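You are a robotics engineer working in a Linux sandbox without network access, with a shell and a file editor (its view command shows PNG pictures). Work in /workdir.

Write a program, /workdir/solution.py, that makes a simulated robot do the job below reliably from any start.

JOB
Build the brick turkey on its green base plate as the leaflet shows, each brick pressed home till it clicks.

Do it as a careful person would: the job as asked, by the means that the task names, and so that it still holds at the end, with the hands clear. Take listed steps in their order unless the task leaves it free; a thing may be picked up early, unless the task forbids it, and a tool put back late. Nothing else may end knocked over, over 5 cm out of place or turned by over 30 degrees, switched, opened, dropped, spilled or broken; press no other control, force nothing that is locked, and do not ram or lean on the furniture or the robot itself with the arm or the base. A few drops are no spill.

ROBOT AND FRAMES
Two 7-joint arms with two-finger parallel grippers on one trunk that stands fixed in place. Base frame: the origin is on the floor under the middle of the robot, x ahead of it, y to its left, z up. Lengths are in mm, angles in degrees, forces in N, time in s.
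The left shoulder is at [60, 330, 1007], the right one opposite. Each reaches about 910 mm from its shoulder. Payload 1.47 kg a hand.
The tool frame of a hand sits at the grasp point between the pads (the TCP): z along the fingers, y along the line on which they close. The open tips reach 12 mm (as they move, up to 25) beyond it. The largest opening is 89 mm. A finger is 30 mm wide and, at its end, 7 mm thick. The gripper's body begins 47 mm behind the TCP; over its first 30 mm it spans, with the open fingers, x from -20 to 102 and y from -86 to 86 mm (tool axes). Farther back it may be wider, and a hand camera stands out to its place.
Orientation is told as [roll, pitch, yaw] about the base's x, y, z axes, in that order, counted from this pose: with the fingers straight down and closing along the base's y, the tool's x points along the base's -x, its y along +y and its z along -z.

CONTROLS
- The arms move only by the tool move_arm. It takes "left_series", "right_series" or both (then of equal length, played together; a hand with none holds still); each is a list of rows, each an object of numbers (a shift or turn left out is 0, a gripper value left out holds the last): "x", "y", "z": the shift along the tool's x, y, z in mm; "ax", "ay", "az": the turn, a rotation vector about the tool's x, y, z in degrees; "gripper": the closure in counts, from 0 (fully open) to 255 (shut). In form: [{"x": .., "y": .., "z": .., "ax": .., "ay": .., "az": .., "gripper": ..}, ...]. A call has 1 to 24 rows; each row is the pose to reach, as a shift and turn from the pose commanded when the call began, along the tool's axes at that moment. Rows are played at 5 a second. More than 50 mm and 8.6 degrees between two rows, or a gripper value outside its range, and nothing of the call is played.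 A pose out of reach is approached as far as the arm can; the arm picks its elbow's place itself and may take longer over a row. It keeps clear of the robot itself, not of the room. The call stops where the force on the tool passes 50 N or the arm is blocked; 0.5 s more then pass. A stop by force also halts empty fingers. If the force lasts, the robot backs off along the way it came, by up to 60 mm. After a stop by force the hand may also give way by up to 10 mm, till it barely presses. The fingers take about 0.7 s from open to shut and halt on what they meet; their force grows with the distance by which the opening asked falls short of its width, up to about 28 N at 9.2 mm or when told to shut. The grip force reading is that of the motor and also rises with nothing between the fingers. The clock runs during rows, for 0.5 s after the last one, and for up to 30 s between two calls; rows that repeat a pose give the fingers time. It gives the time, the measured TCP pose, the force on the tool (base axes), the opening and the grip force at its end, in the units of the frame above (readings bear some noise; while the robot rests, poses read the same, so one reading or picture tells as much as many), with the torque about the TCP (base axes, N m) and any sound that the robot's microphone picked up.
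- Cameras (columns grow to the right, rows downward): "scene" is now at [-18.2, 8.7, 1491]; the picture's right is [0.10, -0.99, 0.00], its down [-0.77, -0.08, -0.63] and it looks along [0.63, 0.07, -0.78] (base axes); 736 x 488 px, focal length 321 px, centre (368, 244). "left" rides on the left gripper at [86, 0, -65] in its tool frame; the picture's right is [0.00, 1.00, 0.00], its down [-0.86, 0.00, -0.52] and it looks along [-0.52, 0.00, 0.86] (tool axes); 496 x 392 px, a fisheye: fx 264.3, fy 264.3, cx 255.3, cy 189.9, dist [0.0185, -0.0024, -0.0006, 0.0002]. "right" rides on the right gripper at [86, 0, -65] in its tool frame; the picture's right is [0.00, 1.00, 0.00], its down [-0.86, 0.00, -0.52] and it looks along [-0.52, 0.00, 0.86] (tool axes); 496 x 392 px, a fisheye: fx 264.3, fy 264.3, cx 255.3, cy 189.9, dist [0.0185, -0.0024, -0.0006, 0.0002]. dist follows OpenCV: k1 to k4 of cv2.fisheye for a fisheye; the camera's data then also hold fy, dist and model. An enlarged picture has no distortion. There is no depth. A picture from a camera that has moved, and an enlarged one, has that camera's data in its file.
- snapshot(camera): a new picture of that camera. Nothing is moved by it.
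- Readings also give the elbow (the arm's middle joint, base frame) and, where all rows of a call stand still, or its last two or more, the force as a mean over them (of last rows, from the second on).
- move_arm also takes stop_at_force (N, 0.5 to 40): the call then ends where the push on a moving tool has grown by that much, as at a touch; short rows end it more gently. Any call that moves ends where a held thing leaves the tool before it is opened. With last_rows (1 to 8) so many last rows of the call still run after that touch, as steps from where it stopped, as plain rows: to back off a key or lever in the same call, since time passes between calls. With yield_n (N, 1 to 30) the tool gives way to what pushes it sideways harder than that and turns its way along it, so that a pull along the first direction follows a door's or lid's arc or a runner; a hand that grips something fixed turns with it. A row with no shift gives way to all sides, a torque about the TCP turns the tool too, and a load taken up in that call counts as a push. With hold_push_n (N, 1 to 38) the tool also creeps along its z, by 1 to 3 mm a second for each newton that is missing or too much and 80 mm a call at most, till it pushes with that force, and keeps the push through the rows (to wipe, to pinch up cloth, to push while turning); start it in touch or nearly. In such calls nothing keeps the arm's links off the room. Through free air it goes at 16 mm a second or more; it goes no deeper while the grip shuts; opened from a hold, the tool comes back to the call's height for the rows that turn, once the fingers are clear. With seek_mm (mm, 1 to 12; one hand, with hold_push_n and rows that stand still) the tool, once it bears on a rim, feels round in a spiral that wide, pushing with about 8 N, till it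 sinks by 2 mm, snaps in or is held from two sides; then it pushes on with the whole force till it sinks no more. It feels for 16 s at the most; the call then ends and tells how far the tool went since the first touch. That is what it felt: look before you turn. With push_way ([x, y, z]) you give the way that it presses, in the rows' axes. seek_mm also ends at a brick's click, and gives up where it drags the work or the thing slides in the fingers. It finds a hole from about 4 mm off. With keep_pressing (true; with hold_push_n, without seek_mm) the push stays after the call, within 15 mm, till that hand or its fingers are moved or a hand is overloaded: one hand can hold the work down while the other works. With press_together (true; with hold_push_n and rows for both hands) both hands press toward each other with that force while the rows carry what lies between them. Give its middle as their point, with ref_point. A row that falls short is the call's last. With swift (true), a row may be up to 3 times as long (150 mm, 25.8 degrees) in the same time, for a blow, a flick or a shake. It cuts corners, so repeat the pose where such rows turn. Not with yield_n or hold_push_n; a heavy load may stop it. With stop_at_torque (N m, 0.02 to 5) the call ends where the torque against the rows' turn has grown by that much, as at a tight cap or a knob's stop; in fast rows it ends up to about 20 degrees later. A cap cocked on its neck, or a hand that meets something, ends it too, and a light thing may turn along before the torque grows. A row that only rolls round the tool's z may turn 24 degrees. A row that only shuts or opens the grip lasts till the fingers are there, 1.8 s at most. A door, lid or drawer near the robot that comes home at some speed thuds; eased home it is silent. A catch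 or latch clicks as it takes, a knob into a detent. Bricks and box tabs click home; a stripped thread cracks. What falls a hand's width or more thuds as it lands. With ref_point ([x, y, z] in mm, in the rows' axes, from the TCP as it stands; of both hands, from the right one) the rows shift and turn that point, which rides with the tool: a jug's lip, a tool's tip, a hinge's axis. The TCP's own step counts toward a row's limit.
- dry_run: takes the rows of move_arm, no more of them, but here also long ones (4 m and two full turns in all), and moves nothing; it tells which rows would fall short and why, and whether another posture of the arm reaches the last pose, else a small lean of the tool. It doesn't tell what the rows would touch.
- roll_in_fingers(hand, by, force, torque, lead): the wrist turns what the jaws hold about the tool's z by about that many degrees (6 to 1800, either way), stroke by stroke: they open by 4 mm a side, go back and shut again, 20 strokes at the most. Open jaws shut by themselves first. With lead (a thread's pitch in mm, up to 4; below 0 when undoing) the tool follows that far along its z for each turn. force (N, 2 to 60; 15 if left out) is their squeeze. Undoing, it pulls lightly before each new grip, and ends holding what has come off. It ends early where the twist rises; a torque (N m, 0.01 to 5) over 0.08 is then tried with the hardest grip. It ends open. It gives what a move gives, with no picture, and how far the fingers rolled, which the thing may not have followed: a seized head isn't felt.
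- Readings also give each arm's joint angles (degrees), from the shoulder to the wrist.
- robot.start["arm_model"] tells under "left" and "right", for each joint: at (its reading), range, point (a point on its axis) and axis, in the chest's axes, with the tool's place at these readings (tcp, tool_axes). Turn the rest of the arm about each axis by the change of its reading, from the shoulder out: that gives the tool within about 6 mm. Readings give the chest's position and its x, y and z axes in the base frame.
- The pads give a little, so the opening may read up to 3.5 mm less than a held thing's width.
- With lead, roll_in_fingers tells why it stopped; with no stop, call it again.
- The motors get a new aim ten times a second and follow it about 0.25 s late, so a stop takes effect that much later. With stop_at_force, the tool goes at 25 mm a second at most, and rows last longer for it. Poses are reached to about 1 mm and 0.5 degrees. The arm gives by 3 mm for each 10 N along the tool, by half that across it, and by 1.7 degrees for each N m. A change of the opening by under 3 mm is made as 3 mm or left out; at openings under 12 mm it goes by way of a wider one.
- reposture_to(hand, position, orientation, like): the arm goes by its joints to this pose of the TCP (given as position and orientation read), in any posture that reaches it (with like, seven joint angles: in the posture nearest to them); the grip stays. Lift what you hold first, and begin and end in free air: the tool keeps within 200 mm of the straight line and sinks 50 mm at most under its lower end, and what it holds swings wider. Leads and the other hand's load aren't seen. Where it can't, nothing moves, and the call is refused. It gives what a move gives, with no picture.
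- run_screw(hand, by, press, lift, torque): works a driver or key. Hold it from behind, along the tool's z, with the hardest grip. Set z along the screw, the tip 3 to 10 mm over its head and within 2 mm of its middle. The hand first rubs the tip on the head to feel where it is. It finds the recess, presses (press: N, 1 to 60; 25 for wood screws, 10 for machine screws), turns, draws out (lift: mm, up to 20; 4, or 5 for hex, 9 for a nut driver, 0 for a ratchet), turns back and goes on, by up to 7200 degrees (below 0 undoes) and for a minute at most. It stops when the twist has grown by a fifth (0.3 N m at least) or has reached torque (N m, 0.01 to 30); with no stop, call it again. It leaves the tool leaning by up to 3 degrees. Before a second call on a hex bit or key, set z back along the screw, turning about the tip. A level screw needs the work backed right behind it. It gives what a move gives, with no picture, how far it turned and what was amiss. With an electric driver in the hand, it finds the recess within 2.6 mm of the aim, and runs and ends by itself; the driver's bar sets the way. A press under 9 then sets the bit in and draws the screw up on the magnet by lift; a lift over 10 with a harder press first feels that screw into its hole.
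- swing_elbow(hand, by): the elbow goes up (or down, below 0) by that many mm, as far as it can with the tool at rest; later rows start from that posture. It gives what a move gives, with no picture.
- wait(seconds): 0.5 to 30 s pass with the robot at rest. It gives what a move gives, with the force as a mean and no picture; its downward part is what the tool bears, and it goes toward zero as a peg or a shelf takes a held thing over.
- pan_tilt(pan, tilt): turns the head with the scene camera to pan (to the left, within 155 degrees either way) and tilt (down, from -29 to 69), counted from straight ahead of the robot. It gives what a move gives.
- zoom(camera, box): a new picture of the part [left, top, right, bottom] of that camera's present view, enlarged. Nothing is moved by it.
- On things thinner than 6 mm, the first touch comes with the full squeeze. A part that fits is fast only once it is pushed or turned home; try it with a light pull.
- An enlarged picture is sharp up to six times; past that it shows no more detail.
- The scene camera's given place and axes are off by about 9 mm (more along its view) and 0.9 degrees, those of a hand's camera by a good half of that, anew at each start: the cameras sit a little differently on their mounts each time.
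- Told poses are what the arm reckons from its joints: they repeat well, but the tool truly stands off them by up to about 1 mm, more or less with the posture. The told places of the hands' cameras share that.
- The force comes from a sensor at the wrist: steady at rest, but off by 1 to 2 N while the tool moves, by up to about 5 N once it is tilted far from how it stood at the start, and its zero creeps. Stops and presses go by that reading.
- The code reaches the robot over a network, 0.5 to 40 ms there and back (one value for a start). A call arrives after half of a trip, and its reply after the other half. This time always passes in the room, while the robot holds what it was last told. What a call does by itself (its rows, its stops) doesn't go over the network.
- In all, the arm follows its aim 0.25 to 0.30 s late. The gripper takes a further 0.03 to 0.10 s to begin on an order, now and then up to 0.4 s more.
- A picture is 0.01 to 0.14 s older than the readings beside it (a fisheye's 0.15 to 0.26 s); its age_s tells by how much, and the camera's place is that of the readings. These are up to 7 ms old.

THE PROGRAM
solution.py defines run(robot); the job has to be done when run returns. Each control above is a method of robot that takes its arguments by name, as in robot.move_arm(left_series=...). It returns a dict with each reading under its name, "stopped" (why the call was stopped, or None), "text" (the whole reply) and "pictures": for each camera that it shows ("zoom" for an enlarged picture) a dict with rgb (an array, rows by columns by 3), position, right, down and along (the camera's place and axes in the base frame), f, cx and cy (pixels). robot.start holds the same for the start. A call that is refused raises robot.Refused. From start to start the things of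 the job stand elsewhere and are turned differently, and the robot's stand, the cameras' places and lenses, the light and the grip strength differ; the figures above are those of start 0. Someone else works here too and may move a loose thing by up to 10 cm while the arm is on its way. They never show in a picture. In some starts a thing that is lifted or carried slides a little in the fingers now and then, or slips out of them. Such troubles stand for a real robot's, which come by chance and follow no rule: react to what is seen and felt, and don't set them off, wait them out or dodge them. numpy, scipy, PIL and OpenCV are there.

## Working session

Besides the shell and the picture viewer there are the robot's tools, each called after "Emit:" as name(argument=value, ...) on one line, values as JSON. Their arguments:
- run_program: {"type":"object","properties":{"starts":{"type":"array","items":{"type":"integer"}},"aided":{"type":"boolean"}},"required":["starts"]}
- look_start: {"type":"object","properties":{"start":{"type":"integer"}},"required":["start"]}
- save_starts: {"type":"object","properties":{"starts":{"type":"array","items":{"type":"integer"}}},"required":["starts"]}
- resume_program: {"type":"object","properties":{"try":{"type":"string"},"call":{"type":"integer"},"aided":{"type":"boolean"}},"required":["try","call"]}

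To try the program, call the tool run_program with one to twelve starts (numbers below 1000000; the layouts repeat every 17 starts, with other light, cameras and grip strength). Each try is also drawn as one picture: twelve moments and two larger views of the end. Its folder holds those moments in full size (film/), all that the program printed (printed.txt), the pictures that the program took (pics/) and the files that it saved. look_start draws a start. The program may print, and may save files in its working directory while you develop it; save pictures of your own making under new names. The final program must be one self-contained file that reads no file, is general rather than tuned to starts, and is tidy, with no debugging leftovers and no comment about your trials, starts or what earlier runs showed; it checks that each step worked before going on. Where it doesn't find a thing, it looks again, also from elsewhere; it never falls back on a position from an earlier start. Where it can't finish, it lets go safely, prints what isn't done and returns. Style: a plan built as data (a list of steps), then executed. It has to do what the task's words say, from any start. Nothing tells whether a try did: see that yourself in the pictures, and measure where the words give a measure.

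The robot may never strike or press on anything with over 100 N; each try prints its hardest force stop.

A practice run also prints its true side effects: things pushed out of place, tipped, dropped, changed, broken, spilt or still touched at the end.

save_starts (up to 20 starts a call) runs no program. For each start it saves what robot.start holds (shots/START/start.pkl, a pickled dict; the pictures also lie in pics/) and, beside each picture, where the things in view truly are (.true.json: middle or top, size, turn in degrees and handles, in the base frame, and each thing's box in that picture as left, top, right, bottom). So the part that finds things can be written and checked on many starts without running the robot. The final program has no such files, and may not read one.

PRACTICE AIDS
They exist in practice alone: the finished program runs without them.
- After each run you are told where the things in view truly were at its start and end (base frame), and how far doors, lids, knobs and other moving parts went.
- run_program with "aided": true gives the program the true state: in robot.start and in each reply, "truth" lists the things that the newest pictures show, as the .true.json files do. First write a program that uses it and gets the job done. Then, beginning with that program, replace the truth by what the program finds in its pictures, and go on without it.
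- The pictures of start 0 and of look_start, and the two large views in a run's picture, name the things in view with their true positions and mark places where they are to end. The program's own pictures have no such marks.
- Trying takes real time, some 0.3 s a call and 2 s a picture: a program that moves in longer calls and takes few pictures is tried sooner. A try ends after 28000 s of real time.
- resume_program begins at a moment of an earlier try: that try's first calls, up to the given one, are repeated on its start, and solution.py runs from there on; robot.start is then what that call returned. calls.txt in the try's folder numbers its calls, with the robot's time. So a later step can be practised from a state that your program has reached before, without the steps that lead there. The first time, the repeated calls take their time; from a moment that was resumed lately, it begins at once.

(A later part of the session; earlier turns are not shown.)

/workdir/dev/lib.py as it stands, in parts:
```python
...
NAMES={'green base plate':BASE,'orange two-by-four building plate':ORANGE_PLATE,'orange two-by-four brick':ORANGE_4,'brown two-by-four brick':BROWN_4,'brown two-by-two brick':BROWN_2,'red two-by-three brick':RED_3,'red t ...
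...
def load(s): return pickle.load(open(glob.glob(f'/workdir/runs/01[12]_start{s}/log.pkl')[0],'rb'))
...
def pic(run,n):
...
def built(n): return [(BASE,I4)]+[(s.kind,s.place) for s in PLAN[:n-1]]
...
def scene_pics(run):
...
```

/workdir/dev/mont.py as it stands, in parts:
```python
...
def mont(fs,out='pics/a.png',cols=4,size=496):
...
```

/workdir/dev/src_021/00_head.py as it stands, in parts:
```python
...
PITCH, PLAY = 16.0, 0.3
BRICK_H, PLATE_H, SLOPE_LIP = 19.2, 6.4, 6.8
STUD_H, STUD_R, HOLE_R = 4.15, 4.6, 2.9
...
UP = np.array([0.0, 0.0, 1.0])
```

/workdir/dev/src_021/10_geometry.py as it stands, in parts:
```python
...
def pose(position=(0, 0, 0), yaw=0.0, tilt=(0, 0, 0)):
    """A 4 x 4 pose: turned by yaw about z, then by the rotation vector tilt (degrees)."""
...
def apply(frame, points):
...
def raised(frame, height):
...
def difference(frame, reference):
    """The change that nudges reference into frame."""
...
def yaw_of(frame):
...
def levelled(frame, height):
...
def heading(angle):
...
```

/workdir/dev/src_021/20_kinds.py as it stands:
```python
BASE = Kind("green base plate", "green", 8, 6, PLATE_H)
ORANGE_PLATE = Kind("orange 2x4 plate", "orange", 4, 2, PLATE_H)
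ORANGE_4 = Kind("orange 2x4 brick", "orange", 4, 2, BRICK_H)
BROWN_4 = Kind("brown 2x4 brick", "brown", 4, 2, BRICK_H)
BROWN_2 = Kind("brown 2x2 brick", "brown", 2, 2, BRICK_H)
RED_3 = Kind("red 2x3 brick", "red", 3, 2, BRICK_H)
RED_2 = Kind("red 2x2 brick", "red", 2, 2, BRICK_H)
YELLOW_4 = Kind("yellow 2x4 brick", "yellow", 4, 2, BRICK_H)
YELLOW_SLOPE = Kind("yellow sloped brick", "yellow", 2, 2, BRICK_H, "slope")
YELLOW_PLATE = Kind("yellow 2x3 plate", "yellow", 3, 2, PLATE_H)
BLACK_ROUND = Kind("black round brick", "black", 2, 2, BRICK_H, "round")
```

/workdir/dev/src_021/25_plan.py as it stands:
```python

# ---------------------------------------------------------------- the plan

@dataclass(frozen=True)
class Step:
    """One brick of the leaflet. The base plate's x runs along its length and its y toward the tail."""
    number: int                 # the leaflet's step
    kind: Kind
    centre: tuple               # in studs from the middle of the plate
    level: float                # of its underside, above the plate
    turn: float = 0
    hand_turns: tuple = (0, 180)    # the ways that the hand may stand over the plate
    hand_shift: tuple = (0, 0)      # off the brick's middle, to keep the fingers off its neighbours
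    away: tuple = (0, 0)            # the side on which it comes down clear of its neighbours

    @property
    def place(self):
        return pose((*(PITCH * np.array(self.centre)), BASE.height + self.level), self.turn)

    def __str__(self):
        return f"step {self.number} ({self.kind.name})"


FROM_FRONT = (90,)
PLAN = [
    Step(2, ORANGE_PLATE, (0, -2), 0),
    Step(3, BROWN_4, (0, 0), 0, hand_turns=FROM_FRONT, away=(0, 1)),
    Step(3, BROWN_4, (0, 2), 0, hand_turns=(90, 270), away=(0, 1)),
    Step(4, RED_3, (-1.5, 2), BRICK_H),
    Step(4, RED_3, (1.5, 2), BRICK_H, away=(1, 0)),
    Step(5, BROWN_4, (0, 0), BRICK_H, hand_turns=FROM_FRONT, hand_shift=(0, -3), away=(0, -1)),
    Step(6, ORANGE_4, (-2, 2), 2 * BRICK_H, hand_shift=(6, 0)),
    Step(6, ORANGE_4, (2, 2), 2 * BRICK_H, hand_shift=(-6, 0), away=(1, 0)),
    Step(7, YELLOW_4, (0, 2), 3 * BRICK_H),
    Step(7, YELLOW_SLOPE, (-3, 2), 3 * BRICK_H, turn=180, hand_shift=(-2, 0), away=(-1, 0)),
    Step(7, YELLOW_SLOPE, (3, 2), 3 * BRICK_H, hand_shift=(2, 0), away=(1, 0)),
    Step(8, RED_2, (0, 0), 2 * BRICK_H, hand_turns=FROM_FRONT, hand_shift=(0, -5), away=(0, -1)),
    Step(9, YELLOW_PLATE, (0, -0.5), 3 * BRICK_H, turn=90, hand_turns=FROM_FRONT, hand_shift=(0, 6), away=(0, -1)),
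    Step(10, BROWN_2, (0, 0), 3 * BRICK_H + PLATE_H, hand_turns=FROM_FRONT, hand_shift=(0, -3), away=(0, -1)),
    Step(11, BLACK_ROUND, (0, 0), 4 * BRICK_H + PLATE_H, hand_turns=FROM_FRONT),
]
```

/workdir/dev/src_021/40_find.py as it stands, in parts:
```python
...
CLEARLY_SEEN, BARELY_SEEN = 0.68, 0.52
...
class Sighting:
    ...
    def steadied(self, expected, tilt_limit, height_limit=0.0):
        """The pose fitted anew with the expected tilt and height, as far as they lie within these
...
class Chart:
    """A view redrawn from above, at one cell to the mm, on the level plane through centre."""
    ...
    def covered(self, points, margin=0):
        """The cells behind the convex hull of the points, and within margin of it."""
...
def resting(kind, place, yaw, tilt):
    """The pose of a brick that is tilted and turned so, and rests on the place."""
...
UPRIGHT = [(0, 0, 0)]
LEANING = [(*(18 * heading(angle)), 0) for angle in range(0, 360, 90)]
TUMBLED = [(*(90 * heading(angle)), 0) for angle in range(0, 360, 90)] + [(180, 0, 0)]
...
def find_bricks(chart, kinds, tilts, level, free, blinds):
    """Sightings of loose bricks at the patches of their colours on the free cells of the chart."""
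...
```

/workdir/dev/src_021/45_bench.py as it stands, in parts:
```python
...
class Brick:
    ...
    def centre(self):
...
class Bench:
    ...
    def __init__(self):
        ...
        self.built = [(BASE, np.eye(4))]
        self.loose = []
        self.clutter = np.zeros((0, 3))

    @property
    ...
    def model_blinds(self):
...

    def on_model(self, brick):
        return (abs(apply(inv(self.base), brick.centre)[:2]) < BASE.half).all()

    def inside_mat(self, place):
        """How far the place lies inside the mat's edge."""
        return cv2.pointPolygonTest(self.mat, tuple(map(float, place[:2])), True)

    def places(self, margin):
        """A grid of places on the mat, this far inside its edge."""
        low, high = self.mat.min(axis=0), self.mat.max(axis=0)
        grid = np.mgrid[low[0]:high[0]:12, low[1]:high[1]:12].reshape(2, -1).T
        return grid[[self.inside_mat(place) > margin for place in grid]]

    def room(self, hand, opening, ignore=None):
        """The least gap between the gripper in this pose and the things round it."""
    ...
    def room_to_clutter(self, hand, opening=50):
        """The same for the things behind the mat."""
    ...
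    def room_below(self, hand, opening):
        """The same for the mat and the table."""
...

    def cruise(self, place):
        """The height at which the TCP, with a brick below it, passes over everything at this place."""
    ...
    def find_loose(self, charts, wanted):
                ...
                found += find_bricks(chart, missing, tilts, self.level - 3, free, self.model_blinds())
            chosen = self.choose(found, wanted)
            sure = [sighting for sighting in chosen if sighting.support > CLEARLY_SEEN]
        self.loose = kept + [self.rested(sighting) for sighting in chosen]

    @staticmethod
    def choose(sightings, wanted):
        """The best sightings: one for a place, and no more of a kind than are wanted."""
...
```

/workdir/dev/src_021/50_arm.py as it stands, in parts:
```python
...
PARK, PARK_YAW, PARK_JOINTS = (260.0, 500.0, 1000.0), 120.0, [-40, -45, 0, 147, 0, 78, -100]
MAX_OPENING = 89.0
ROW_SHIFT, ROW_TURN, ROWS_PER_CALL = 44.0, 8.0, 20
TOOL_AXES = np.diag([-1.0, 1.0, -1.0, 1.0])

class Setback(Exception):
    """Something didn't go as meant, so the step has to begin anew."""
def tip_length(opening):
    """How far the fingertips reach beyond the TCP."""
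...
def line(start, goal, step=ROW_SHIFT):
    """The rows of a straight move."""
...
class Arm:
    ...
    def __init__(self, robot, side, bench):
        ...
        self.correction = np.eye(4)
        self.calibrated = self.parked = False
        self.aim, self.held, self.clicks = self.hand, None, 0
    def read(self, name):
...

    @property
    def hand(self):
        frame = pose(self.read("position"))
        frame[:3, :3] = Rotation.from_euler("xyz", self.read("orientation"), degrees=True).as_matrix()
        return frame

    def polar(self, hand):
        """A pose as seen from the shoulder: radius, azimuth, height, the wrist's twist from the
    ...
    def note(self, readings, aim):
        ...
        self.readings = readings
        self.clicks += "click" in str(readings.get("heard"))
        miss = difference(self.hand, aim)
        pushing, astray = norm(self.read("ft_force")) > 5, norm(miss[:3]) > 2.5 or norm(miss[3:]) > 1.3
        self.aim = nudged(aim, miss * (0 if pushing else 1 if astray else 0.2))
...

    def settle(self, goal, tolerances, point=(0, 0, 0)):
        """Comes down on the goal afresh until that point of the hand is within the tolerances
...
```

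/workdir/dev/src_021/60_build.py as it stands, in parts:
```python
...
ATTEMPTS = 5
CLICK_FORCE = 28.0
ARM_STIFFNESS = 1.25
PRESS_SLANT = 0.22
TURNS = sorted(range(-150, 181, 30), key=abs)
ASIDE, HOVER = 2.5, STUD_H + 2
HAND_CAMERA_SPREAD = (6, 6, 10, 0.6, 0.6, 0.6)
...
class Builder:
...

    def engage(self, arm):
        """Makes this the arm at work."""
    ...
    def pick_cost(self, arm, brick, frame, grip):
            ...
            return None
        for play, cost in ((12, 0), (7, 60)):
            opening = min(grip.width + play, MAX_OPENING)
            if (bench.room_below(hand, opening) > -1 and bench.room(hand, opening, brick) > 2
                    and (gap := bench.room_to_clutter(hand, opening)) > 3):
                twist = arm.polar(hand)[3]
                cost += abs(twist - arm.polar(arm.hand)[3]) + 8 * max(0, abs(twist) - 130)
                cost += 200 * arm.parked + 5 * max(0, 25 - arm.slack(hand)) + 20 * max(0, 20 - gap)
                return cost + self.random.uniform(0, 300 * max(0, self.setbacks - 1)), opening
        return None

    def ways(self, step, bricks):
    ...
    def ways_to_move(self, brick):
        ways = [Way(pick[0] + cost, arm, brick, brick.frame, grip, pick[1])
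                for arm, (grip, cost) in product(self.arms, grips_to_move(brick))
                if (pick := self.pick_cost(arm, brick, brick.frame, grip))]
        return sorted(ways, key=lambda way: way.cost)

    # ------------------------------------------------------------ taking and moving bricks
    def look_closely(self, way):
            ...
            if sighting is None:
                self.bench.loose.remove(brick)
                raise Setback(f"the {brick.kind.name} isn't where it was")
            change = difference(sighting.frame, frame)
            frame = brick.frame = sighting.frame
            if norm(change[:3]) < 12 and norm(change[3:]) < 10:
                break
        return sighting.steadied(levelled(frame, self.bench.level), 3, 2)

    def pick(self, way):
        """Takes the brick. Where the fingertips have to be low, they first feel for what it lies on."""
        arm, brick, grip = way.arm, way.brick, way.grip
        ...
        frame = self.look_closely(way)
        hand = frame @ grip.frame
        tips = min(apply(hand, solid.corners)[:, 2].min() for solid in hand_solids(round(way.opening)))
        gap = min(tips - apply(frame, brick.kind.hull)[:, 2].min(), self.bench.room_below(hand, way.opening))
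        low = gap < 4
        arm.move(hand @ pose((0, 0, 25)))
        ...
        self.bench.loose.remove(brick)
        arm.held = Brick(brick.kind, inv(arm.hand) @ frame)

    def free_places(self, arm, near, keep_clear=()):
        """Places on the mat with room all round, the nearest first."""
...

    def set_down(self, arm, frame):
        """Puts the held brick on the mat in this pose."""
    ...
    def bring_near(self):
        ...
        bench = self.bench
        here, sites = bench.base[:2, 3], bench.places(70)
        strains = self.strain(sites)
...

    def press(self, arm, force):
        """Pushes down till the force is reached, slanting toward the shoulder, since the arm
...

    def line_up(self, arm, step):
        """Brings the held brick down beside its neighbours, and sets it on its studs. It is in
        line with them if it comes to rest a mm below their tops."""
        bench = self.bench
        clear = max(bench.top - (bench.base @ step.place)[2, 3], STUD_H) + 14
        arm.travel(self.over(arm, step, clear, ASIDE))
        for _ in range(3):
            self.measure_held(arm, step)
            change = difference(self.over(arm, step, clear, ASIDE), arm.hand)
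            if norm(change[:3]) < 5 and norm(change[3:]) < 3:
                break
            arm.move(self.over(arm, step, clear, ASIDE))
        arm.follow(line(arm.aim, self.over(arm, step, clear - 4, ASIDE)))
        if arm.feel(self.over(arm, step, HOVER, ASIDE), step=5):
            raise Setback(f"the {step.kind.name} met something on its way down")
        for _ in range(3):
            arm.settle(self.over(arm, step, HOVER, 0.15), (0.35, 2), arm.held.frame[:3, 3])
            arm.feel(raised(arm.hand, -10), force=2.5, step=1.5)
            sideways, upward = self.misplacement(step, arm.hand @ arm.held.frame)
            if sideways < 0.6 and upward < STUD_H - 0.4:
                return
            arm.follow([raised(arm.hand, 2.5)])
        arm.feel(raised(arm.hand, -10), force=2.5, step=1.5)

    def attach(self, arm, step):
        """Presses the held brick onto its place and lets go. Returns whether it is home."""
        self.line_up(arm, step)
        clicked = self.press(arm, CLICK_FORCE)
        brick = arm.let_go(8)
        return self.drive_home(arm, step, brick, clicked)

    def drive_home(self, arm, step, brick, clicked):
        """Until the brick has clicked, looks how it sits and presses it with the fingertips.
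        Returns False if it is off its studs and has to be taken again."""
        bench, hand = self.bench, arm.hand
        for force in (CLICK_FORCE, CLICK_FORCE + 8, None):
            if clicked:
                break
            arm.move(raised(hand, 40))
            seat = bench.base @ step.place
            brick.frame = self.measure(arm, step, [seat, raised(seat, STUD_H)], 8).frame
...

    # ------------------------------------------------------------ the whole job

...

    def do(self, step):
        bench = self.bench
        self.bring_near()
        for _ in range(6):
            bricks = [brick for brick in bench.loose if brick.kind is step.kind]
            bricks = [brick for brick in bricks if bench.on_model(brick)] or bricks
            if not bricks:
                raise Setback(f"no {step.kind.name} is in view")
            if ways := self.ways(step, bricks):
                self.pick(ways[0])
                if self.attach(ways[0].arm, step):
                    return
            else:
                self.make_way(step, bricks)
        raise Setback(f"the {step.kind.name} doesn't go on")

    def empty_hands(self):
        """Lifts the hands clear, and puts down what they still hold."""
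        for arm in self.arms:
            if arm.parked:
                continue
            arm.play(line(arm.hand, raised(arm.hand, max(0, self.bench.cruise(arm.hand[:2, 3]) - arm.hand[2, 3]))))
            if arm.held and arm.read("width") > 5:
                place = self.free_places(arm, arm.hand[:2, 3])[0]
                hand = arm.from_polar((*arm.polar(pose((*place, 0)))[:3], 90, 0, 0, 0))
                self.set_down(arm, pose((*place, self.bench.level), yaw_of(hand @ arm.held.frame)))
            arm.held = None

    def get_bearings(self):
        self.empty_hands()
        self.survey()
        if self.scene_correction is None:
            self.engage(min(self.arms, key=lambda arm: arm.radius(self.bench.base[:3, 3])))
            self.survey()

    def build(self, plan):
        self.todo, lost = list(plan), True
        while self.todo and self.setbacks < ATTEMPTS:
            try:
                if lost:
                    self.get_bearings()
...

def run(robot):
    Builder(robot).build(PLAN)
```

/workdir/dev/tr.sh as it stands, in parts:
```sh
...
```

```bash
cd /workdir && nproc; W=170 dev/tr.sh 021_start8 313 336 | grep -v "loose [^r]"; cat runs/021_start8/printed.txt | tail -5; ls runs/021_start8
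```

```text
2
[464 #314] spot red 2x2 brick 1 ('0.88 0.94', [-6.5, 5.9, 4.3, -19.5, 2.3, 10.2], '[703.4 484.2 745.7] yaw 89.7 tilt [-19. -0.]')
[467 #315] move l 8 [708.7, 493.8, 821.2] [18.8, 0.1, 179.8] F [0.1, -0.3, 0.0] w 43.6 0.0 
[468 #317] spot red 2x2 brick 1 ('0.89 0.94', [0.1, 0.3, 0.3, 0.7, 0.0, -0.2], '[703.5 484.5 746. ] yaw 89.5 tilt [-18.3 0. ]')
[469 #318] move l 1 [709.0, 502.5, 800.7] [18.2, 0.2, 179.2] F [0.4, 0.7, 0.5] w 43.6 0.0 
[470 #319] move l 11 {'stop': 3} [709.2, 499.2, 791.2] [18.1, 0.4, 179.3] F [0.3, 0.2, 0.4] w 43.6 0.0 stopped in row 6 ( 
[470 #319] SETBACK in pick the fingers met something beside the red 2x2 brick
[470 #319] empty
[471 #320] move l 1 [708.6, 499.3, 828.3] [18.1, 0.2, 179.3] F [-0.2, 0.0, -1.4] w 43.6 0.1 
[471 #320] survey
[475 #321] move l 14 [261.2, 499.6, 1002.1] [0.0, 0.0, 120.2] F [0.2, -0.1, -0.2] w 43.6 0.0 
[475 #323] spot green base plate 12 ('0.76 0.78', [-1.7, 1.1, 0.5, 0.1, 0.2, -0.2], '[587. 37.1 749.3] yaw 95.8 tilt [0.1 0.1]')
[475 #326] base [587. 37.1 749.3] yaw 95.8 tilt [0.1 0.1] level 748.05
[475 #326] loose red 2x2 brick [704.7 483.2 746.6] yaw -0.7 tilt [-20.2 -0. ]
[475 #326] do step 8 (red 2x2 brick)
[475 #326] pick
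[475 #326] way left red 2x2 brick [704.7 483.2 746.6] yaw -0.7 tilt [-20.2 -0. ] cost 611 opening 43.4
[485 #327] move l 15 [704.6, 490.0, 824.4] [-0.2, 20.2, 89.3] F [0.7, 0.2, -0.3] w 43.6 0.1 
[486 #329] spot red 2x2 brick 1 ('0.93 0.97', [-1.5, 0.9, -0.4, 0.9, 0.3, 0.4], '[703.2 484.1 746.2] yaw -0.2 tilt [-19.4 0.1]')
[487 #330] move l 1 [702.8, 498.3, 802.0] [-0.1, 19.7, 89.8] F [0.4, -0.3, -0.8] w 43.6 0.0 
[488 #331] move l 6 {'stop': 5} [703.1, 490.0, 779.1] [0.0, 19.2, 89.8] F [0.4, -0.1, -0.1] w 43.6 0.1 
[490 #332] move l 1 [703.0, 489.9, 779.9] [0.0, 19.2, 89.8] F [0.6, -0.3, -0.4] w 31.6 27.9 
[490 #332] held [ 5.6 -0.2 -33.7] yaw -90.0 tilt [-0. 0.2] [-20.6, 57.2, 1.4, 61.6, 18.1, 68.9, -117.6]
[490 #332] attach step 8 (red 2x2 brick)
[494 #333] move l 16 [595.2, 37.3, 883.7] [0.0, -0.3, -174.3] F [0.2, -0.4, 0.2] w 31.6 27.3 
[495 #335] spot red 2x2 brick 1 ('0.86 0.89', [0.9, 0.1, 0.2, -0.0, 0.4, -0.1], '[590.3 37. 850.2] yaw 95.6 tilt [-0. 0.6]')
[495 #335] spot green base plate 12 ('0.80 0.79', [1.3, -0.8, -0.4, -0.1, 0.2, 0.1], '[588.3 36.3 748.9] yaw 95.9 tilt [0.1 0.3]')
[495 #335] in hand [ 4.9 0.2 -33.3] yaw -90.1 tilt [-0. 0.2] rel [ 0.57 -2.08 56.63 0.07 0.05 -0.28]
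[496 #336] move l 1 [596.1, 37.3, 878.9] [0.1, -0.2, -173.9] F [0.0, 0.1, -0.1] w 31.6 27.8 
[364 #239] step 7 (yellow 2x4 brick): the fingers met something beside the yellow 2x4 brick
[470 #319] step 8 (red 2x2 brick): the fingers met something beside the red 2x2 brick
The turkey is built.
calls.txt
film
film.png
log.pkl
pics
printed.txt
solution.py
trace.txt
```

```bash
cd /workdir && python3 - <<'EOF'
import json,glob
j=json.load(open(glob.glob('/workdir/shots/8/pics/*scene*.true.json')[0])); print(type(j), j.keys() if isinstance(j,dict) else '')
EOF
ls runs/021_start8/film | head -20; grep -n "" runs/021_start8/calls.txt | sed -n 319,321p | cut -c1-300; ls runs/021_start8/pics | grep -E "^31[0-9]"
```

```text
<class 'dict'> dict_keys(['time_s', 'things'])
00_0s.png
01_22s.png
02_68s.png
03_92s.png
04_116s.png
05_147s.png
06_197s.png
07_252s.png
08_312s.png
09_388s.png
10_504s.png
11_610s.png
319:319 470.2 s move_arm
320:320 470.9 s move_arm
321:321 475.0 s move_arm
310_zoom.json
310_zoom.png
317_zoom.json
317_zoom.png
```

View /workdir/runs/021_start8/film/09_388s.png

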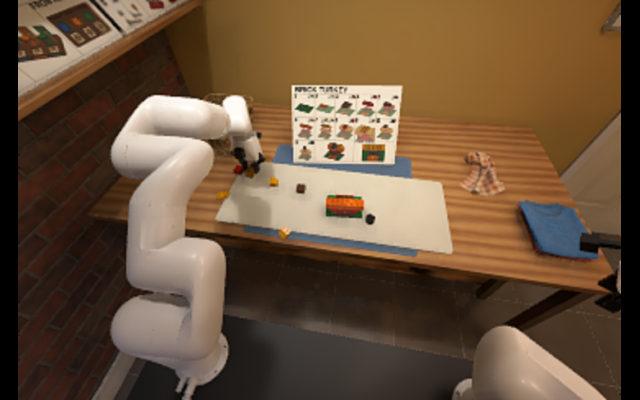

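View /workdir/runs/021_start8/pics/317_zoom.png

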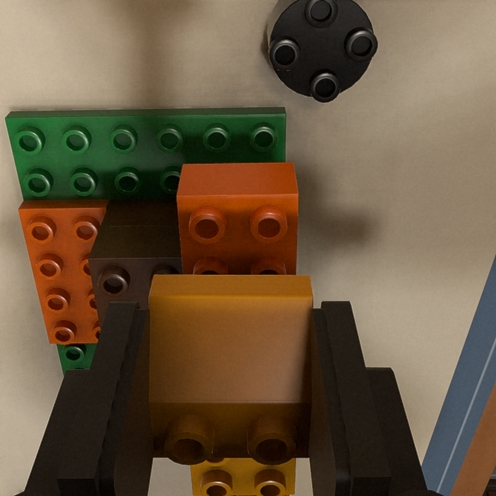

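```bash
cd /workdir/dev && python3 - <<'EOF'
from lib import *
j=json.load(open(glob.glob('/workdir/shots/8/pics/*scene*.true.json')[0]))
for t in j['things']:
    if t['name'] not in NAMES: print(t)
ns=scene_pics('021_start8'); print(ns)
ENV=pickle.load(open('env.pkl','rb')); c=ENV[8]['clutter']; c=c[c[:,2]<760]; print(c[:,:2].min(0),c[:,:2].max(0),len(c), c[c[:,1]>400][:,:2].min(0) if (c[:,1]>400).any() else None)
ims=[cv2.cvtColor(pic('021_start8',n)['rgb'],cv2.COLOR_RGB2BGR) for n in ns[5:10]]
mont([ims[0],ims[-1]],'/workdir/pics/a.png',cols=2,size=700)
EOF
```

```text
[10, 11, 13, 14, 15, 38, 39, 40, 41, 42, 43, 279, 280, 281, 282, 283, 363, 364, 365, 367, 368]
[ 761.24624765 -145.79184497] [883.24624765 694.20815503] 616 [761.24624765 530.20815503]
```

View /workdir/pics/a.png

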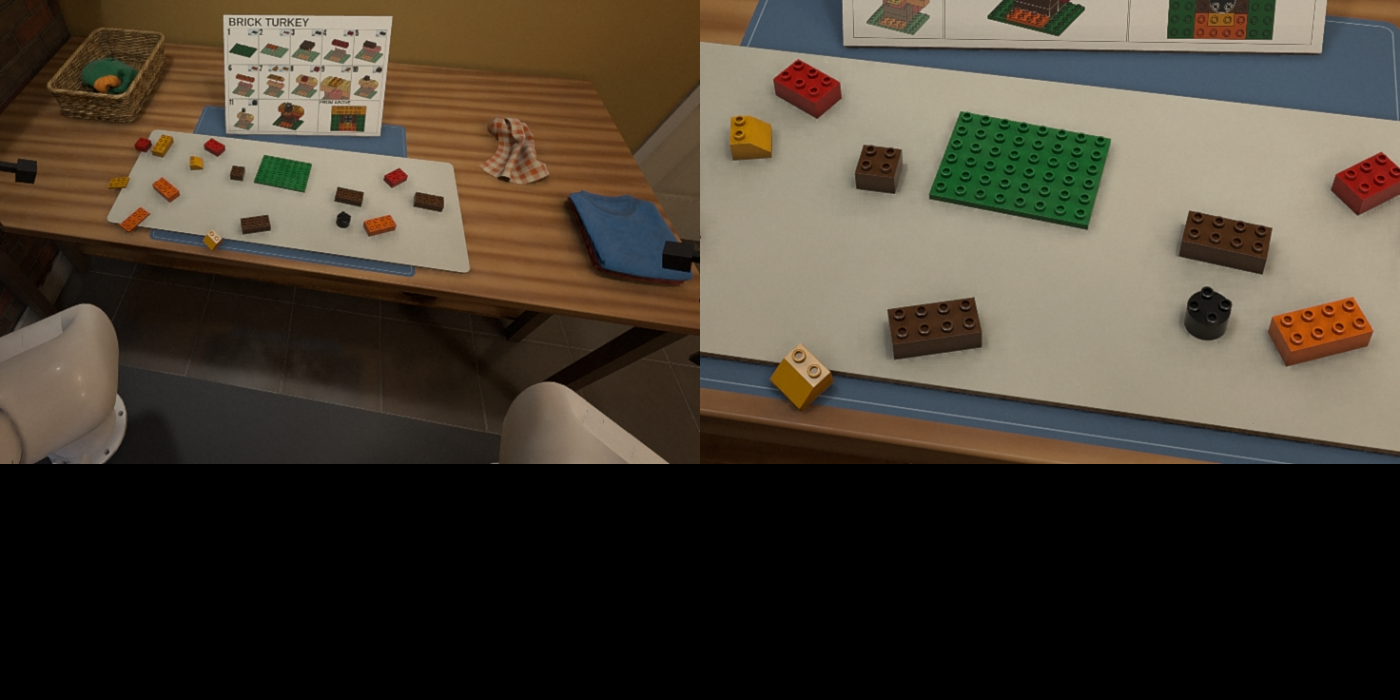

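```bash
cd /workdir && grep -E "\] (do|relocate|set_down) ?|way |SETBACK" runs/021_start15/trace.txt | sed 's/  */ /g' | cut -c1-120 | head -60; grep -E "loose" runs/021_start15/trace.txt | sed 's/  */ /g' | cut -c1-100 | tail -12; grep base runs/021_start15/trace.txt | tail -1 | cut -c1-200
```

```text
[50 #36] do step 2 (orange 2x4 plate)
[50 #36] relocate
[50 #36] way left brown 2x4 brick [589.4 7.9 748.8] yaw 150.5 tilt [-0.1 -0.5] cost 212 opening 75.4
[75 #43] set_down
[82 #47] relocate
[82 #47] way left brown 2x4 brick [701.2 -45.7 748.8] yaw 73.6 tilt [-0.1 -1. ] cost 181 opening 75.4
[91 #53] set_down
[99 #57] relocate
[99 #57] way left yellow sloped brick [562.3 72.9 748.9] yaw -159.0 tilt [-0.6 1.2] cost 90 opening 43.4
[108 #63] set_down
[122 #68] relocate
[122 #68] way left brown 2x4 brick [612.8 132.2 748.8] yaw 13.6 tilt [-0.2 -0. ] cost 4 opening 75.4
[130 #74] set_down
[154 #85] way left orange 2x4 plate [608.9 298.7 748.7] yaw 164.5 tilt [ 0.3 -0.3] cost 133 opening 43.4
[198 #115] do step 3 (brown 2x4 brick)
[198 #115] way left brown 2x4 brick [612.1 192.3 748.4] yaw 150.4 tilt [ 0. -0.] cost 93 opening 75.4
[224 #133] do step 3 (brown 2x4 brick)
[224 #133] way left brown 2x4 brick [721.1 372. 748.3] yaw -166.3 tilt [ 0.1 -0.1] cost 5 opening 75.4
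[251 #149] do step 4 (red 2x3 brick)
[251 #149] way left red 2x3 brick [689.9 297.3 748.7] yaw -103.0 tilt [ 0.2 -0.6] cost 97 opening 43.4
[278 #168] do step 4 (red 2x3 brick)
[278 #168] way right red 2x3 brick [ 664.4 -198.1 748.7] yaw 88.2 tilt [ 0.1 -0.9] cost 288 opening 43.4
[316 #188] SETBACK in pick the red 2x3 brick isn't where it was
[320 #195] do step 4 (red 2x3 brick)
[320 #195] way right red 2x3 brick [ 724.1 -220.4 748.9] yaw 99.4 tilt [ 0. -0.9] cost 258 opening 43.4
[355 #212] do step 5 (brown 2x4 brick)
[355 #212] way right brown 2x4 brick [ 658.9 -266.1 748.9] yaw -175.0 tilt [-0.1 -0.5] cost 91 opening 75.4
[384 #232] do step 6 (orange 2x4 brick)
[384 #232] way right orange 2x4 brick [ 578.6 -179.8 748.8] yaw 95.9 tilt [ 0.1 -0.8] cost 126 opening 43.4
[406 #247] do step 6 (orange 2x4 brick)
[406 #247] relocate step 6 (orange 2x4 brick)
[406 #247] way left orange 2x4 brick [810.9 334.6 748.7] yaw 40.7 tilt [ 0.2 -0.1] cost 365 opening 75.4
[422 #255] set_down
[429 #259] way left orange 2x4 brick [696.3 324.8 748.6] yaw -139.2 tilt [-0.1 -0.1] cost 117 opening 43.4
[455 #275] do step 7 (yellow 2x4 brick)
[455 #275] way left yellow 2x4 brick [646.4 410.4 748.8] yaw 158.8 tilt [ 0.4 -0.4] cost 87 opening 43.4
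[480 #290] do step 7 (yellow sloped brick)
[480 #290] relocate step 7 (yellow sloped brick)
[480 #290] relocate step 7 (yellow sloped brick)
[480 #290] relocate
[480 #290] way left black round brick [674.8 225.5 748.8] yaw -1.8 tilt [ 0.2 -0.7] cost 6 opening 43.4
[507 #296] set_down
[514 #300] relocate step 7 (yellow sloped brick)
[514 #300] relocate step 7 (yellow sloped brick)
[514 #300] relocate
[514 #300] way left black round brick [611.7 168.6 748.4] yaw -2.0 tilt [0. 0.1] cost 0 opening 43.4
[538 #306] set_down
[545 #310] relocate step 7 (yellow sloped brick)
[545 #310] relocate step 7 (yellow sloped brick)
[545 #310] relocate
[545 #310] way left black round brick [611.6 337.1 748.6] yaw -2.0 tilt [-0. 0.] cost 0 opening 43.4
[567 #316] set_down
[574 #320] relocate step 7 (yellow sloped brick)
[574 #320] relocate step 7 (yellow sloped brick)
[574 #320] way left yellow sloped brick [638.2 251.9 748.7] yaw 111.0 tilt [ 0.2 -0.3] cost 52 opening 43.4
[590 #326] set_down
[598 #330] way right yellow sloped brick [612.7 108.3 748.6] yaw 81.2 tilt [-0.1 0.2] cost 390 opening 43.4
[632 #349] do step 7 (yellow sloped brick)
[632 #349] way left yellow sloped brick [570.6 467.4 749.1] yaw -109.3 tilt [-1.2 -0.7] cost 397 opening 43.4
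[666 #368] do step 8 (red 2x2 brick)
[50 #36] loose black round brick [674.9 225.6 748.7] yaw -1.9 tilt [ 0.3 -0.8]
[320 #195] loose brown 2x4 brick [ 658.9 -266.1 748.9] yaw 5.0 tilt [-0.1 -0.5]
[320 #195] loose orange 2x4 brick [ 578.6 -179.8 748.8] yaw 95.9 tilt [ 0.1 -0.8]
[320 #195] loose yellow 2x4 brick [646.4 410.4 748.8] yaw 158.8 tilt [ 0.4 -0.4]
[320 #195] loose orange 2x4 brick [810.9 334.6 748.7] yaw 40.7 tilt [ 0.2 -0.1]
[320 #195] loose red 2x3 brick [ 724.1 -220.4 748.9] yaw 99.4 tilt [ 0. -0.9]
[320 #195] loose yellow 2x3 plate [797.4 428.5 748.6] yaw 146.1 tilt [-0.2 -0.1]
[320 #195] loose brown 2x2 brick [742.9 204.5 748.9] yaw 89.6 tilt [-0.1 -1.2]
[320 #195] loose yellow sloped brick [570.6 467.4 749.1] yaw -109.3 tilt [-1.2 -0.7]
[320 #195] loose red 2x2 brick [767.1 484.2 746.7] yaw 5.4 tilt [-18.4 -2.3]
[320 #195] loose yellow sloped brick [638.2 251.9 748.7] yaw 111.0 tilt [ 0.2 -0.3]
[320 #195] loose black round brick [674.8 225.5 748.8] yaw -1.8 tilt [ 0.2 -0.7]
[805 #453]   spot green base plate 15 ('0.81 0.83', [-0.1, 0.0, -0.2, -0.1, 0.2, -0.2], '[625.8   2.2 748.5] yaw 162.0 tilt [-0.3  0.3]')
```

```bash
cd /workdir && python3 - <<'EOF'
import re
def sub(path, old, new, count=1):
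    s=open(path).read(); assert old in s, (path, old[:60]); open(path,'w').write(s.replace(old,new,count))

# ---- plan
open('src/25_plan.py','w').write('''

# ---------------------------------------------------------------- the plan

SNAP_FORCE, SPARE_FORCE = 2.6, 6.0


@dataclass(frozen=True)
class Step:
    """One brick of the leaflet. The base plate's x runs along its length and its y toward the tail."""
    number: int                     # the leaflet's step
    kind: Kind
    centre: tuple                   # in studs from the middle of the plate
    level: float                    # of its underside, above the plate
    studs: int                      # how many it is pressed onto
    turn: float = 0
    hand_turns: tuple = (0, 180)    # the ways that the hand may stand over the plate
    hand_shift: tuple = (0, 0)      # off the brick's middle: over its support, and clear of its neighbours
    away: tuple = (0, 0)            # the side on which it comes down clear of its neighbours

    @property
    def place(self):
        return pose((*(PITCH * np.array(self.centre)), BASE.height + self.level), self.turn)

    @property
    def force(self):
        """Enough to make it click; much more would lever the overhanging tail off."""
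        return SNAP_FORCE * self.studs + SPARE_FORCE

    def __str__(self):
        return f"step {self.number} ({self.kind.name})"


FRONT = (90,)
PLAN = [
    Step(2, ORANGE_PLATE, (0, -2), 0, studs=8),
    Step(3, BROWN_4, (0, 0), 0, studs=8, hand_turns=FRONT, away=(0, 1)),
    Step(3, BROWN_4, (0, 2), 0, studs=8, hand_turns=(90, 270), away=(0, 1)),
    Step(4, RED_3, (-1.5, 2), BRICK_H, studs=4, hand_shift=(5, 0)),
    Step(4, RED_3, (1.5, 2), BRICK_H, studs=4, hand_shift=(-5, 0), away=(1, 0)),
    Step(5, BROWN_4, (0, 0), BRICK_H, studs=8, hand_turns=FRONT, hand_shift=(0, -3), away=(0, -1)),
    Step(6, ORANGE_4, (-2, 2), 2 * BRICK_H, studs=6, hand_shift=(6, 0)),
    Step(6, ORANGE_4, (2, 2), 2 * BRICK_H, studs=6, hand_shift=(-6, 0), away=(1, 0)),
    Step(7, YELLOW_4, (0, 2), 3 * BRICK_H, studs=8),
    Step(7, YELLOW_SLOPE, (-3, 2), 3 * BRICK_H, studs=4, turn=180, hand_shift=(-2, 0), away=(-1, 0)),
    Step(7, YELLOW_SLOPE, (3, 2), 3 * BRICK_H, studs=4, hand_shift=(2, 0), away=(1, 0)),
    Step(8, RED_2, (0, 0), 2 * BRICK_H, studs=4, hand_turns=FRONT, hand_shift=(0, -5), away=(0, -1)),
    Step(9, YELLOW_PLATE, (0, -0.5), 3 * BRICK_H, studs=4, turn=90, hand_turns=FRONT, hand_shift=(0, 6), away=(0, -1)),
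    Step(10, BROWN_2, (0, 0), 3 * BRICK_H + PLATE_H, studs=4, hand_turns=FRONT, hand_shift=(0, -3), away=(0, -1)),
    Step(11, BLACK_ROUND, (0, 0), 4 * BRICK_H + PLATE_H, studs=4, hand_turns=FRONT),
]
''')

# ---- bench
B='src/45_bench.py'
sub(B,'''        self.loose = []
        self.clutter''','''        self.loose = []
        self.mirages = []
        self.clutter''')
sub(B,'''    def on_model(self, brick):
        return (abs(apply(inv(self.base), brick.centre)[:2]) < BASE.half).all()
''','''    def on_model(self, brick):
        """Whether the brick lies on the model or right beside it."""
        points = apply(inv(self.base) @ brick.frame, brick.kind.points)
        return (abs(points[:, :2]) < BASE.half + 8).all(axis=1).any()

    def collides(self, brick):
        """Whether a brick in this pose would be inside the model or another brick."""
        core = brick.centre + 0.5 * (brick.corners - brick.centre)
        parts = self.model_blinds() + [(other.kind, other.frame) for other in self.loose]
        return any(kind.body.distance(apply(inv(frame), core)).min() < 0 for kind, frame in parts)
''')
sub(B,'''    def places(self, margin):
        """A grid of places on the mat, this far inside its edge."""
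        low, high = self.mat.min(axis=0), self.mat.max(axis=0)
        grid = np.mgrid[low[0]:high[0]:12, low[1]:high[1]:12].reshape(2, -1).T
        return grid[[self.inside_mat(place) > margin for place in grid]]
''','''    def places(self, margin, spacing):
        """A grid of places on the mat, this far inside its edge."""
        grid = self.mat.mean(axis=0) + spacing * np.mgrid[-50:51, -50:51].reshape(2, -1).T
        return grid[[self.inside_mat(place) > margin for place in grid]]
''')
sub(B,'''    def cruise(self, place):''','''    def leeway(self, hand, opening, brick):
        """The least of these gaps for a gripper that takes the brick; it may come down to the floor."""
        return min(self.room(hand, opening, brick), self.room_to_clutter(hand, opening) - 1,
                   self.room_below(hand, opening) + 3)

    def cruise(self, place):''')
sub(B,'''            chosen = self.choose(found, wanted)
''','''            chosen = self.choose([sighting for sighting in found if not self.is_mirage(sighting)], wanted)
''')
sub(B,'''    @staticmethod
    def choose(''','''    def is_mirage(self, sighting):
        """Whether a close look has found no such brick there."""
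        return any(brick.kind is sighting.parts[0][0] and norm((brick.frame - sighting.frame)[:3, 3]) < 15
                   for brick in self.mirages)

    @staticmethod
    def choose(''')
open(B,'a').write('''
    def find_stray(self, view, place, kinds, blinds):
        """Looks round the place for one more brick of these kinds, on the mat or on top of the model."""
        rests = {(frame[2, 3] + kind.height + STUD_H).round() for kind, frame in self.model_blinds()}
        found = []
        for tilts in (UPRIGHT, LEANING, TUMBLED):
            for level in [self.level - 3, *rests]:
                chart = Chart(view, np.r_[place, level + 11], (170, 170))
                free = chart.seen.copy()
                if level > self.level:
                    free &= (abs(apply(inv(self.base), np.insert(chart.places, 2, level, axis=2))[..., :2])
                             < BASE.half + 20).all(axis=2)
                for brick in self.loose:
                    free &= ~chart.covered(brick.corners, 3)
                found += [s for s in find_bricks(chart, kinds, tilts, level, free, blinds + self.model_blinds())
                          if not self.collides(Brick(s.parts[0][0], s.frame))]
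            best = max(found, key=lambda sighting: sighting.evidence, default=None)
            if best and best.support > CLEARLY_SEEN:
                return self.loose.append(Brick(best.parts[0][0], best.frame))
''')

# ---- arm
A='src/50_arm.py'
sub(A,"self.calibrated = self.parked = False","self.calibrated = self.parked = self.heard_pop = False")
sub(A,'''        self.clicks += "click" in str(readings.get("heard"))
''','''        self.clicks += "click" in str(readings.get("heard"))
        self.heard_pop |= "pop" in str(readings.get("heard"))
''')

# ---- build
P='src/60_build.py'
sub(P,"CLICK_FORCE = 28.0\n","")
sub(P,"ASIDE, HOVER = 2.5, STUD_H + 2","ASIDE, HOVER, DRIFT = 2.5, STUD_H + 2, 0.15")
sub(P,'''    def engage(self, arm):''','''    def missing(self):
        return Counter(step.kind for step in self.todo) - Counter(brick.kind for brick in self.bench.loose)

    def search(self):
        """Looks for missing bricks with the hands' cameras: from all sides of the model, then all over the mat."""
        bench = self.bench
        stations = [(bench.base[:2, 3], twist) for twist in (0, 120, -120)]
        stations += [(place, 0) for place in sorted(bench.places(-60, 170), key=lambda place: place[1])]
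        for place, twist in stations:
            if not self.missing():
                return
            arm = min(self.arms, key=lambda arm: arm.radius(place))
            self.engage(arm)
            radius, azimuth = arm.polar(pose((*place, 0)))[:2]
            hands = (arm.from_polar((r, azimuth, bench.level + 200, twist, 0, 0, 0)) for r in np.arange(radius, 300, -10))
            if (hand := next((h for h in hands if arm.reaches(h) and bench.room_to_clutter(h) > 20), None)) is not None:
                arm.travel(hand, MAX_OPENING)
                view = arm.look(box_round((*place, bench.level), (120, 120, 0)))
                bench.find_stray(view, place, self.missing(), arm.blinds())

    def engage(self, arm):''')
sub(P,'''        for play, cost in ((12, 0), (7, 60)):
            opening = min(grip.width + play, MAX_OPENING)
            if (bench.room_below(hand, opening) > -1 and bench.room(hand, opening, brick) > 2
                    and (gap := bench.room_to_clutter(hand, opening)) > 3):
                twist = arm.polar(hand)[3]
                cost += abs(twist - arm.polar(arm.hand)[3]) + 8 * max(0, abs(twist) - 130)
                cost += 200 * arm.parked + 5 * max(0, 25 - arm.slack(hand)) + 20 * max(0, 20 - gap)
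                return cost + self.random.uniform(0, 300 * max(0, self.setbacks - 1)), opening
        return None
''','''        opening = min(grip.width + 12, MAX_OPENING)
        if bench.leeway(hand, opening, brick) < 3.5:
            opening = min(grip.width + 7, MAX_OPENING)
            if bench.leeway(hand, opening, brick) < 2:
                return None
        twist = arm.polar(hand)[3]
        cost = abs(twist - arm.polar(arm.hand)[3]) + 8 * max(0, abs(twist) - 130) + 200 * arm.parked
        cost += 5 * max(0, 25 - arm.slack(hand)) + 20 * max(0, 20 - bench.room_to_clutter(hand, opening))
        cost += 50 * max(0, 8 - bench.room(hand, grip.width + 12, brick))
        return cost + self.random.uniform(0, 300 * max(0, self.setbacks - 1)), opening
''')
sub(P,'''        ways = [Way(pick[0] + cost, arm, brick, brick.frame, grip, pick[1])
                for arm, (grip, cost) in product(self.arms, grips_to_move(brick))
                if (pick := self.pick_cost(arm, brick, brick.frame, grip))]
        return sorted(ways, key=lambda way: way.cost)
''','''        """The best way to take the brick for each arm and each direction of the fingers, best first."""
        ways = [Way(pick[0] + cost, arm, brick, brick.frame, grip, pick[1])
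                for arm, (grip, cost) in product(self.arms, grips_to_move(brick))
                if (pick := self.pick_cost(arm, brick, brick.frame, grip))]
        best = {}
        for way in sorted(ways, key=lambda way: way.cost):
            best.setdefault((way.arm, *way.grip.frame[:3, 1].round()), way)
        return best.values()
''')
sub(P,'''                self.bench.loose.remove(brick)
                raise Setback(f"the {brick.kind.name} isn't where it was")
''','''                self.bench.loose.remove(brick)
                self.bench.mirages.append(brick)
                raise Setback(f"the {brick.kind.name} isn't where it was")
''')
sub(P,'''        return sighting.steadied(levelled(frame, self.bench.level), 3, 2)
''','''        brick.frame = sighting.steadied(levelled(frame, self.bench.level), 3, 2)
        return brick.frame
''')
sub(P,'''        """Takes the brick. Where the fingertips have to be low, they first feel for what it lies on."""''',
'''        """Takes the brick, unless a close look shows that this way won't do; returns whether it did.
        Where the fingertips have to be low, they first feel for what the brick lies on."""''')
sub(P,'''        hand = frame @ grip.frame
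        tips = min(''','''        hand = frame @ grip.frame
        if self.bench.leeway(hand, way.opening, brick) < 0.5 or arm.slack(hand) < 0:
            return False
        tips = min(''')
sub(P,'''        arm.held = Brick(brick.kind, inv(arm.hand) @ frame)
''','''        arm.held = Brick(brick.kind, inv(arm.hand) @ frame)
        return True
''')
s=open(P).read()
a=s.index("    def free_places("); b=s.index("    def set_down(")
s=s[:a]+'''    def free_places(self, arm, brick, keep_clear=()):
        """Places on the mat where the brick has room all round, the best first."""
        bench = self.bench
        places = bench.places(45, 24)
        gaps = cdist(places, [bench.base[:2, 3], *keep_clear]).min(axis=1) - BASE.radius - 10
        for other in set(bench.loose) - {brick}:
            gaps = np.minimum(gaps, norm(places - other.centre[:2], axis=1) - other.kind.radius)
        gaps -= brick.kind.radius
        cost = norm(places - brick.centre[:2], axis=1) + 8 * (40 - gaps).clip(0) + 3 * (arm.radius(places) - 620).clip(0)
        return [places[i] for i in np.argsort(cost) if gaps[i] > min(5, gaps.max() - 1)]

    def relocate(self, brick, step=None, keep_clear=()):
        """Carries a brick to a free place; given a step, to one from which that step can be done.
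        One that lies on its side or its top is set down on an edge, so that it tips over.
        Returns False if there is no way to."""
        bench = self.bench
        for way in self.ways_to_move(brick):
            arm, tipping = way.arm, norm(way.grip.tilt) > 5
            yaw = yaw_of(brick.frame @ way.grip.frame) - yaw_of(pose(tilt=way.grip.tilt) @ way.grip.frame)
            turns = TURNS[::-1] if falls_back(brick.kind, way.grip.tilt) else TURNS
            for place, turn in product(self.free_places(arm, brick, keep_clear), turns):
                frame = resting(brick.kind, np.r_[place, bench.level], yaw + turn, way.grip.tilt)
                hand = frame @ way.grip.frame
                if (arm.reaches(raised(hand, LOOK_HEIGHT)) and bench.room(hand, way.opening, brick) > 6
                        and bench.room_to_clutter(hand) > 20
                        and (tipping or not step or self.ways(step, [Brick(brick.kind, frame)], brick))):
                    if self.pick(way):
                        self.set_down(arm, frame)
                        if tipping:
                            self.survey()
                    return True
        return False

'''+s[b:]
a=s.index("    def line_up("); b=s.index("    # ------------------------------------------------------------ the whole job")
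s=s[:a]+'''    def line_up(self, arm, step):
        """Brings the held brick down beside its neighbours, and sets it on its studs. Where it is
        in line with them, it comes to rest a mm below their tops."""
        bench = self.bench
        clear = max(bench.top - (bench.base @ step.place)[2, 3], STUD_H) + 14
        arm.travel(self.over(arm, step, clear, ASIDE))
        for _ in range(3):
            self.measure_held(arm, step)
            change = difference(self.over(arm, step, clear, ASIDE), arm.hand)
            if norm(change[:3]) < 5 and norm(change[3:]) < 3:
                break
            arm.move(self.over(arm, step, clear, ASIDE))
        arm.follow(line(arm.aim, self.over(arm, step, clear - 4, ASIDE)))
        if arm.feel(self.over(arm, step, HOVER, ASIDE), step=5):
            raise Setback(f"the {step.kind.name} met something on its way down")
        hover = pose(DRIFT * arm.inward) @ self.over(arm, step, HOVER, 0.1)
        for tries_left in (3, 2, 1, 0):
            arm.settle(hover, (0.35, 2), arm.held.frame[:3, 3])
            if not arm.feel(raised(arm.hand, -10), force=2.5, step=1.5):
                raise Setback(f"there is nothing under the {step.kind.name}")
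            sideways, upward = self.misplacement(step, arm.hand @ arm.held.frame)
            if sideways < (0.85 if upward < STUD_H - 0.7 else 0.55) or not tries_left:
                return
            arm.follow([raised(hover, 4), hover])

    def attach(self, arm, step):
        """Presses the held brick onto its place and lets go. Returns whether it is home."""
        self.line_up(arm, step)
        clicked = arm.press(step.force)
        brick, clear = arm.let_go(8), raised(arm.hand, 40)
        arm.move(clear)
        if not (clicked or self.drive_home(arm, step, brick)):
            return False
        self.bench.loose.remove(brick)
        self.bench.built.append((step.kind, step.place))
        return True

    def drive_home(self, arm, step, brick):
        """Until the brick clicks, looks how it sits and presses it with the fingertips.
        Returns False if it is off its studs and has to be taken again."""
        clear, opening = arm.hand, arm.read("width")
        for share_of_force in (1, 1.25, None):
            seat = self.bench.base @ step.place
            brick.frame = self.measure(arm, step, [seat, raised(seat, STUD_H)], 8).frame
            sideways, upward = self.misplacement(step, brick.frame)
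            if upward > 2 and (sideways > 1 or not share_of_force):
                return False
            if share_of_force and self.press_top(arm, step, yaw_of(clear), share_of_force * step.force):
                return True
            arm.move(clear, opening)
        print(f"{step}: the brick sits in its place, but no click was heard")
        return True

    def over_top(self, step, yaw):
        """The hand's pose that has the shut fingertips just over the step's brick."""
        above = (*step.hand_shift, step.kind.height + 2 * STUD_H + 4 + tip_length(0))
        return pose(apply(self.bench.base, step.place[:3, 3] + above), yaw)

    def press_top(self, arm, step, yaw, force):
        """Presses on the step's brick with the shut fingertips. Returns whether a click was heard."""
        tips = self.over_top(step, yaw)
        arm.travel(raised(tips, 20))
        arm.grip(0)
        arm.move(tips)
        arm.feel(raised(tips, -14), force=3, step=2)
        clicked = arm.press(force)
        arm.move(raised(tips, 20))
        return clicked

    def firm_up(self):
        """After a joint was heard to pop open, presses on all bricks whose tops lie free."""
        bench = self.bench
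        for step in PLAN[:len(bench.built) - 1]:
            for arm, turn in product(sorted(self.arms, key=lambda arm: arm.parked), step.hand_turns):
                yaw = yaw_of(bench.base) + turn
                if arm.reaches(tips := self.over_top(step, yaw)) and bench.room(raised(tips, -5), 0) > 0:
                    self.engage(arm)
                    self.press_top(arm, step, yaw, step.force)
                    break
        for arm in self.arms:
            arm.heard_pop = False

'''+s[b:]
a=s.index("    def press(self"); b=s.index("    def line_up(")
s=s[:a]+s[b:]
a=s.index("    def do(self"); b=s.index("def run(robot)")
s=s[:a]+'''    def do(self, step):
        """Puts the step's brick on the model, after clearing away what is in the way."""
        bench = self.bench
        self.bring_near()
        for _ in range(8):
            if any(arm.heard_pop for arm in self.arms):
                self.firm_up()
            if any(self.relocate(b) for b in bench.loose if b.kind is not step.kind and bench.on_model(b)):
                continue
            bricks = [brick for brick in bench.loose if brick.kind is step.kind]
            bricks = [brick for brick in bricks if bench.on_model(brick)] or bricks
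            if not bricks:
                raise Setback(f"no {step.kind.name} is in view")
            if not (ways := self.ways(step, bricks)):
                self.make_way(step, bricks)
            elif self.pick(ways[0]) and self.attach(ways[0].arm, step):
                return
        raise Setback(f"the {step.kind.name} doesn't go on")

    def empty_hands(self):
        """Lifts the hands clear, and puts down what they still hold."""
        for arm in self.arms:
            if arm.parked:
                continue
            arm.play(line(arm.hand, raised(arm.hand, max(0, self.bench.cruise(arm.hand[:2, 3]) - arm.hand[2, 3]))))
            if arm.held and arm.read("width") > 5:
                place = self.free_places(arm, Brick(arm.held.kind, arm.hand @ arm.held.frame))[0]
                hand = arm.from_polar((*arm.polar(pose((*place, 0)))[:3], 90, 0, 0, 0))
                self.set_down(arm, pose((*place, self.bench.level), yaw_of(hand @ arm.held.frame)))
            arm.held = None

    def get_bearings(self):
        self.empty_hands()
        self.survey()
        if self.scene_correction is None:
            self.engage(min(self.arms, key=lambda arm: arm.radius(self.bench.base[:3, 3])))
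            self.survey()
        self.search()

    def build(self, plan):
        troubles = (Setback, self.robot.Refused)
        self.todo = list(plan)
        while self.todo and self.setbacks < ATTEMPTS:
            try:
                if self.setbacks or self.scene_correction is None:
                    self.get_bearings()
                self.do(self.todo[0])
                self.todo.pop(0)
                self.setbacks = 0
            except troubles as trouble:
                print(f"{self.todo[0]}: {trouble}")
                self.setbacks += 1
        for action in (self.empty_hands, *(arm.park for arm in self.arms)):
            with suppress(*troubles):
                action()
        print("Not done: " + ", ".join(map(str, self.todo)) if self.todo else "The turkey is built.")


'''+s[b:]
s=s.replace("bench.places(70)","bench.places(70, 12)").replace("ARM_STIFFNESS = 1.25\nPRESS_SLANT = 0.22\n","")
open(P,'w').write(s)
sub(A,"MAX_OPENING = 89.0\n","MAX_OPENING = 89.0\nARM_STIFFNESS, PRESS_SLANT = 1.25, 0.22\n")
sub(A,'''    def polar(self, hand):''','''    @property
    def inward(self):
        """The level direction from the hand toward the shoulder."""
        return np.r_[-heading(self.polar(self.aim)[1]), 0]

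    def polar(self, hand):''')
sub(A,'''    def settle(self,''','''    def press(self, force):
        """Pushes down till the force is reached, slanting toward the shoulder, since the arm
        gives way outward. Returns whether a click was heard."""
        clicks = self.clicks
        goal = pose((PRESS_SLANT * self.inward - UP) * (force / ARM_STIFFNESS + 8)) @ self.aim
        if not self.play(line(self.aim, goal, 1.8), stop_at_force=force):
            self.move(self.hand)
        return self.clicks > clicks

    def settle(self,''')
EOF
grep -n "def ways\b" -A16 src/60_build.py | head -30
```

```text
164:    def ways(self, step, bricks):
165-        """The ways to take one of the bricks straight to its place, best first."""
166-        ways = []
167-        for arm, grip in product(self.arms, grips_for(step)):
168-            goal = self.bench.base @ step.place @ grip.frame
169-            if not arm.reaches(raised(goal, 30)):
170-                continue
171-            for brick in bricks:
172-                for frame in symmetries(brick):
173-                    if pick := self.pick_cost(arm, brick, frame, grip):
174-                        turn = abs(arm.polar(goal)[3] - arm.polar(frame @ grip.frame)[3])
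175-                        stretch = 10 * max(0, 35 - arm.slack(goal)) + 8 * max(0, abs(arm.polar(goal)[3]) - 130)
176-                        ways.append(Way(pick[0] + turn + stretch, arm, brick, frame, grip, pick[1]))
177-        return sorted(ways, key=lambda way: way.cost)
178-
179-    def ways_to_move(self, brick):
180-        """The best way to take the brick for each arm and each direction of the fingers, best first."""
```

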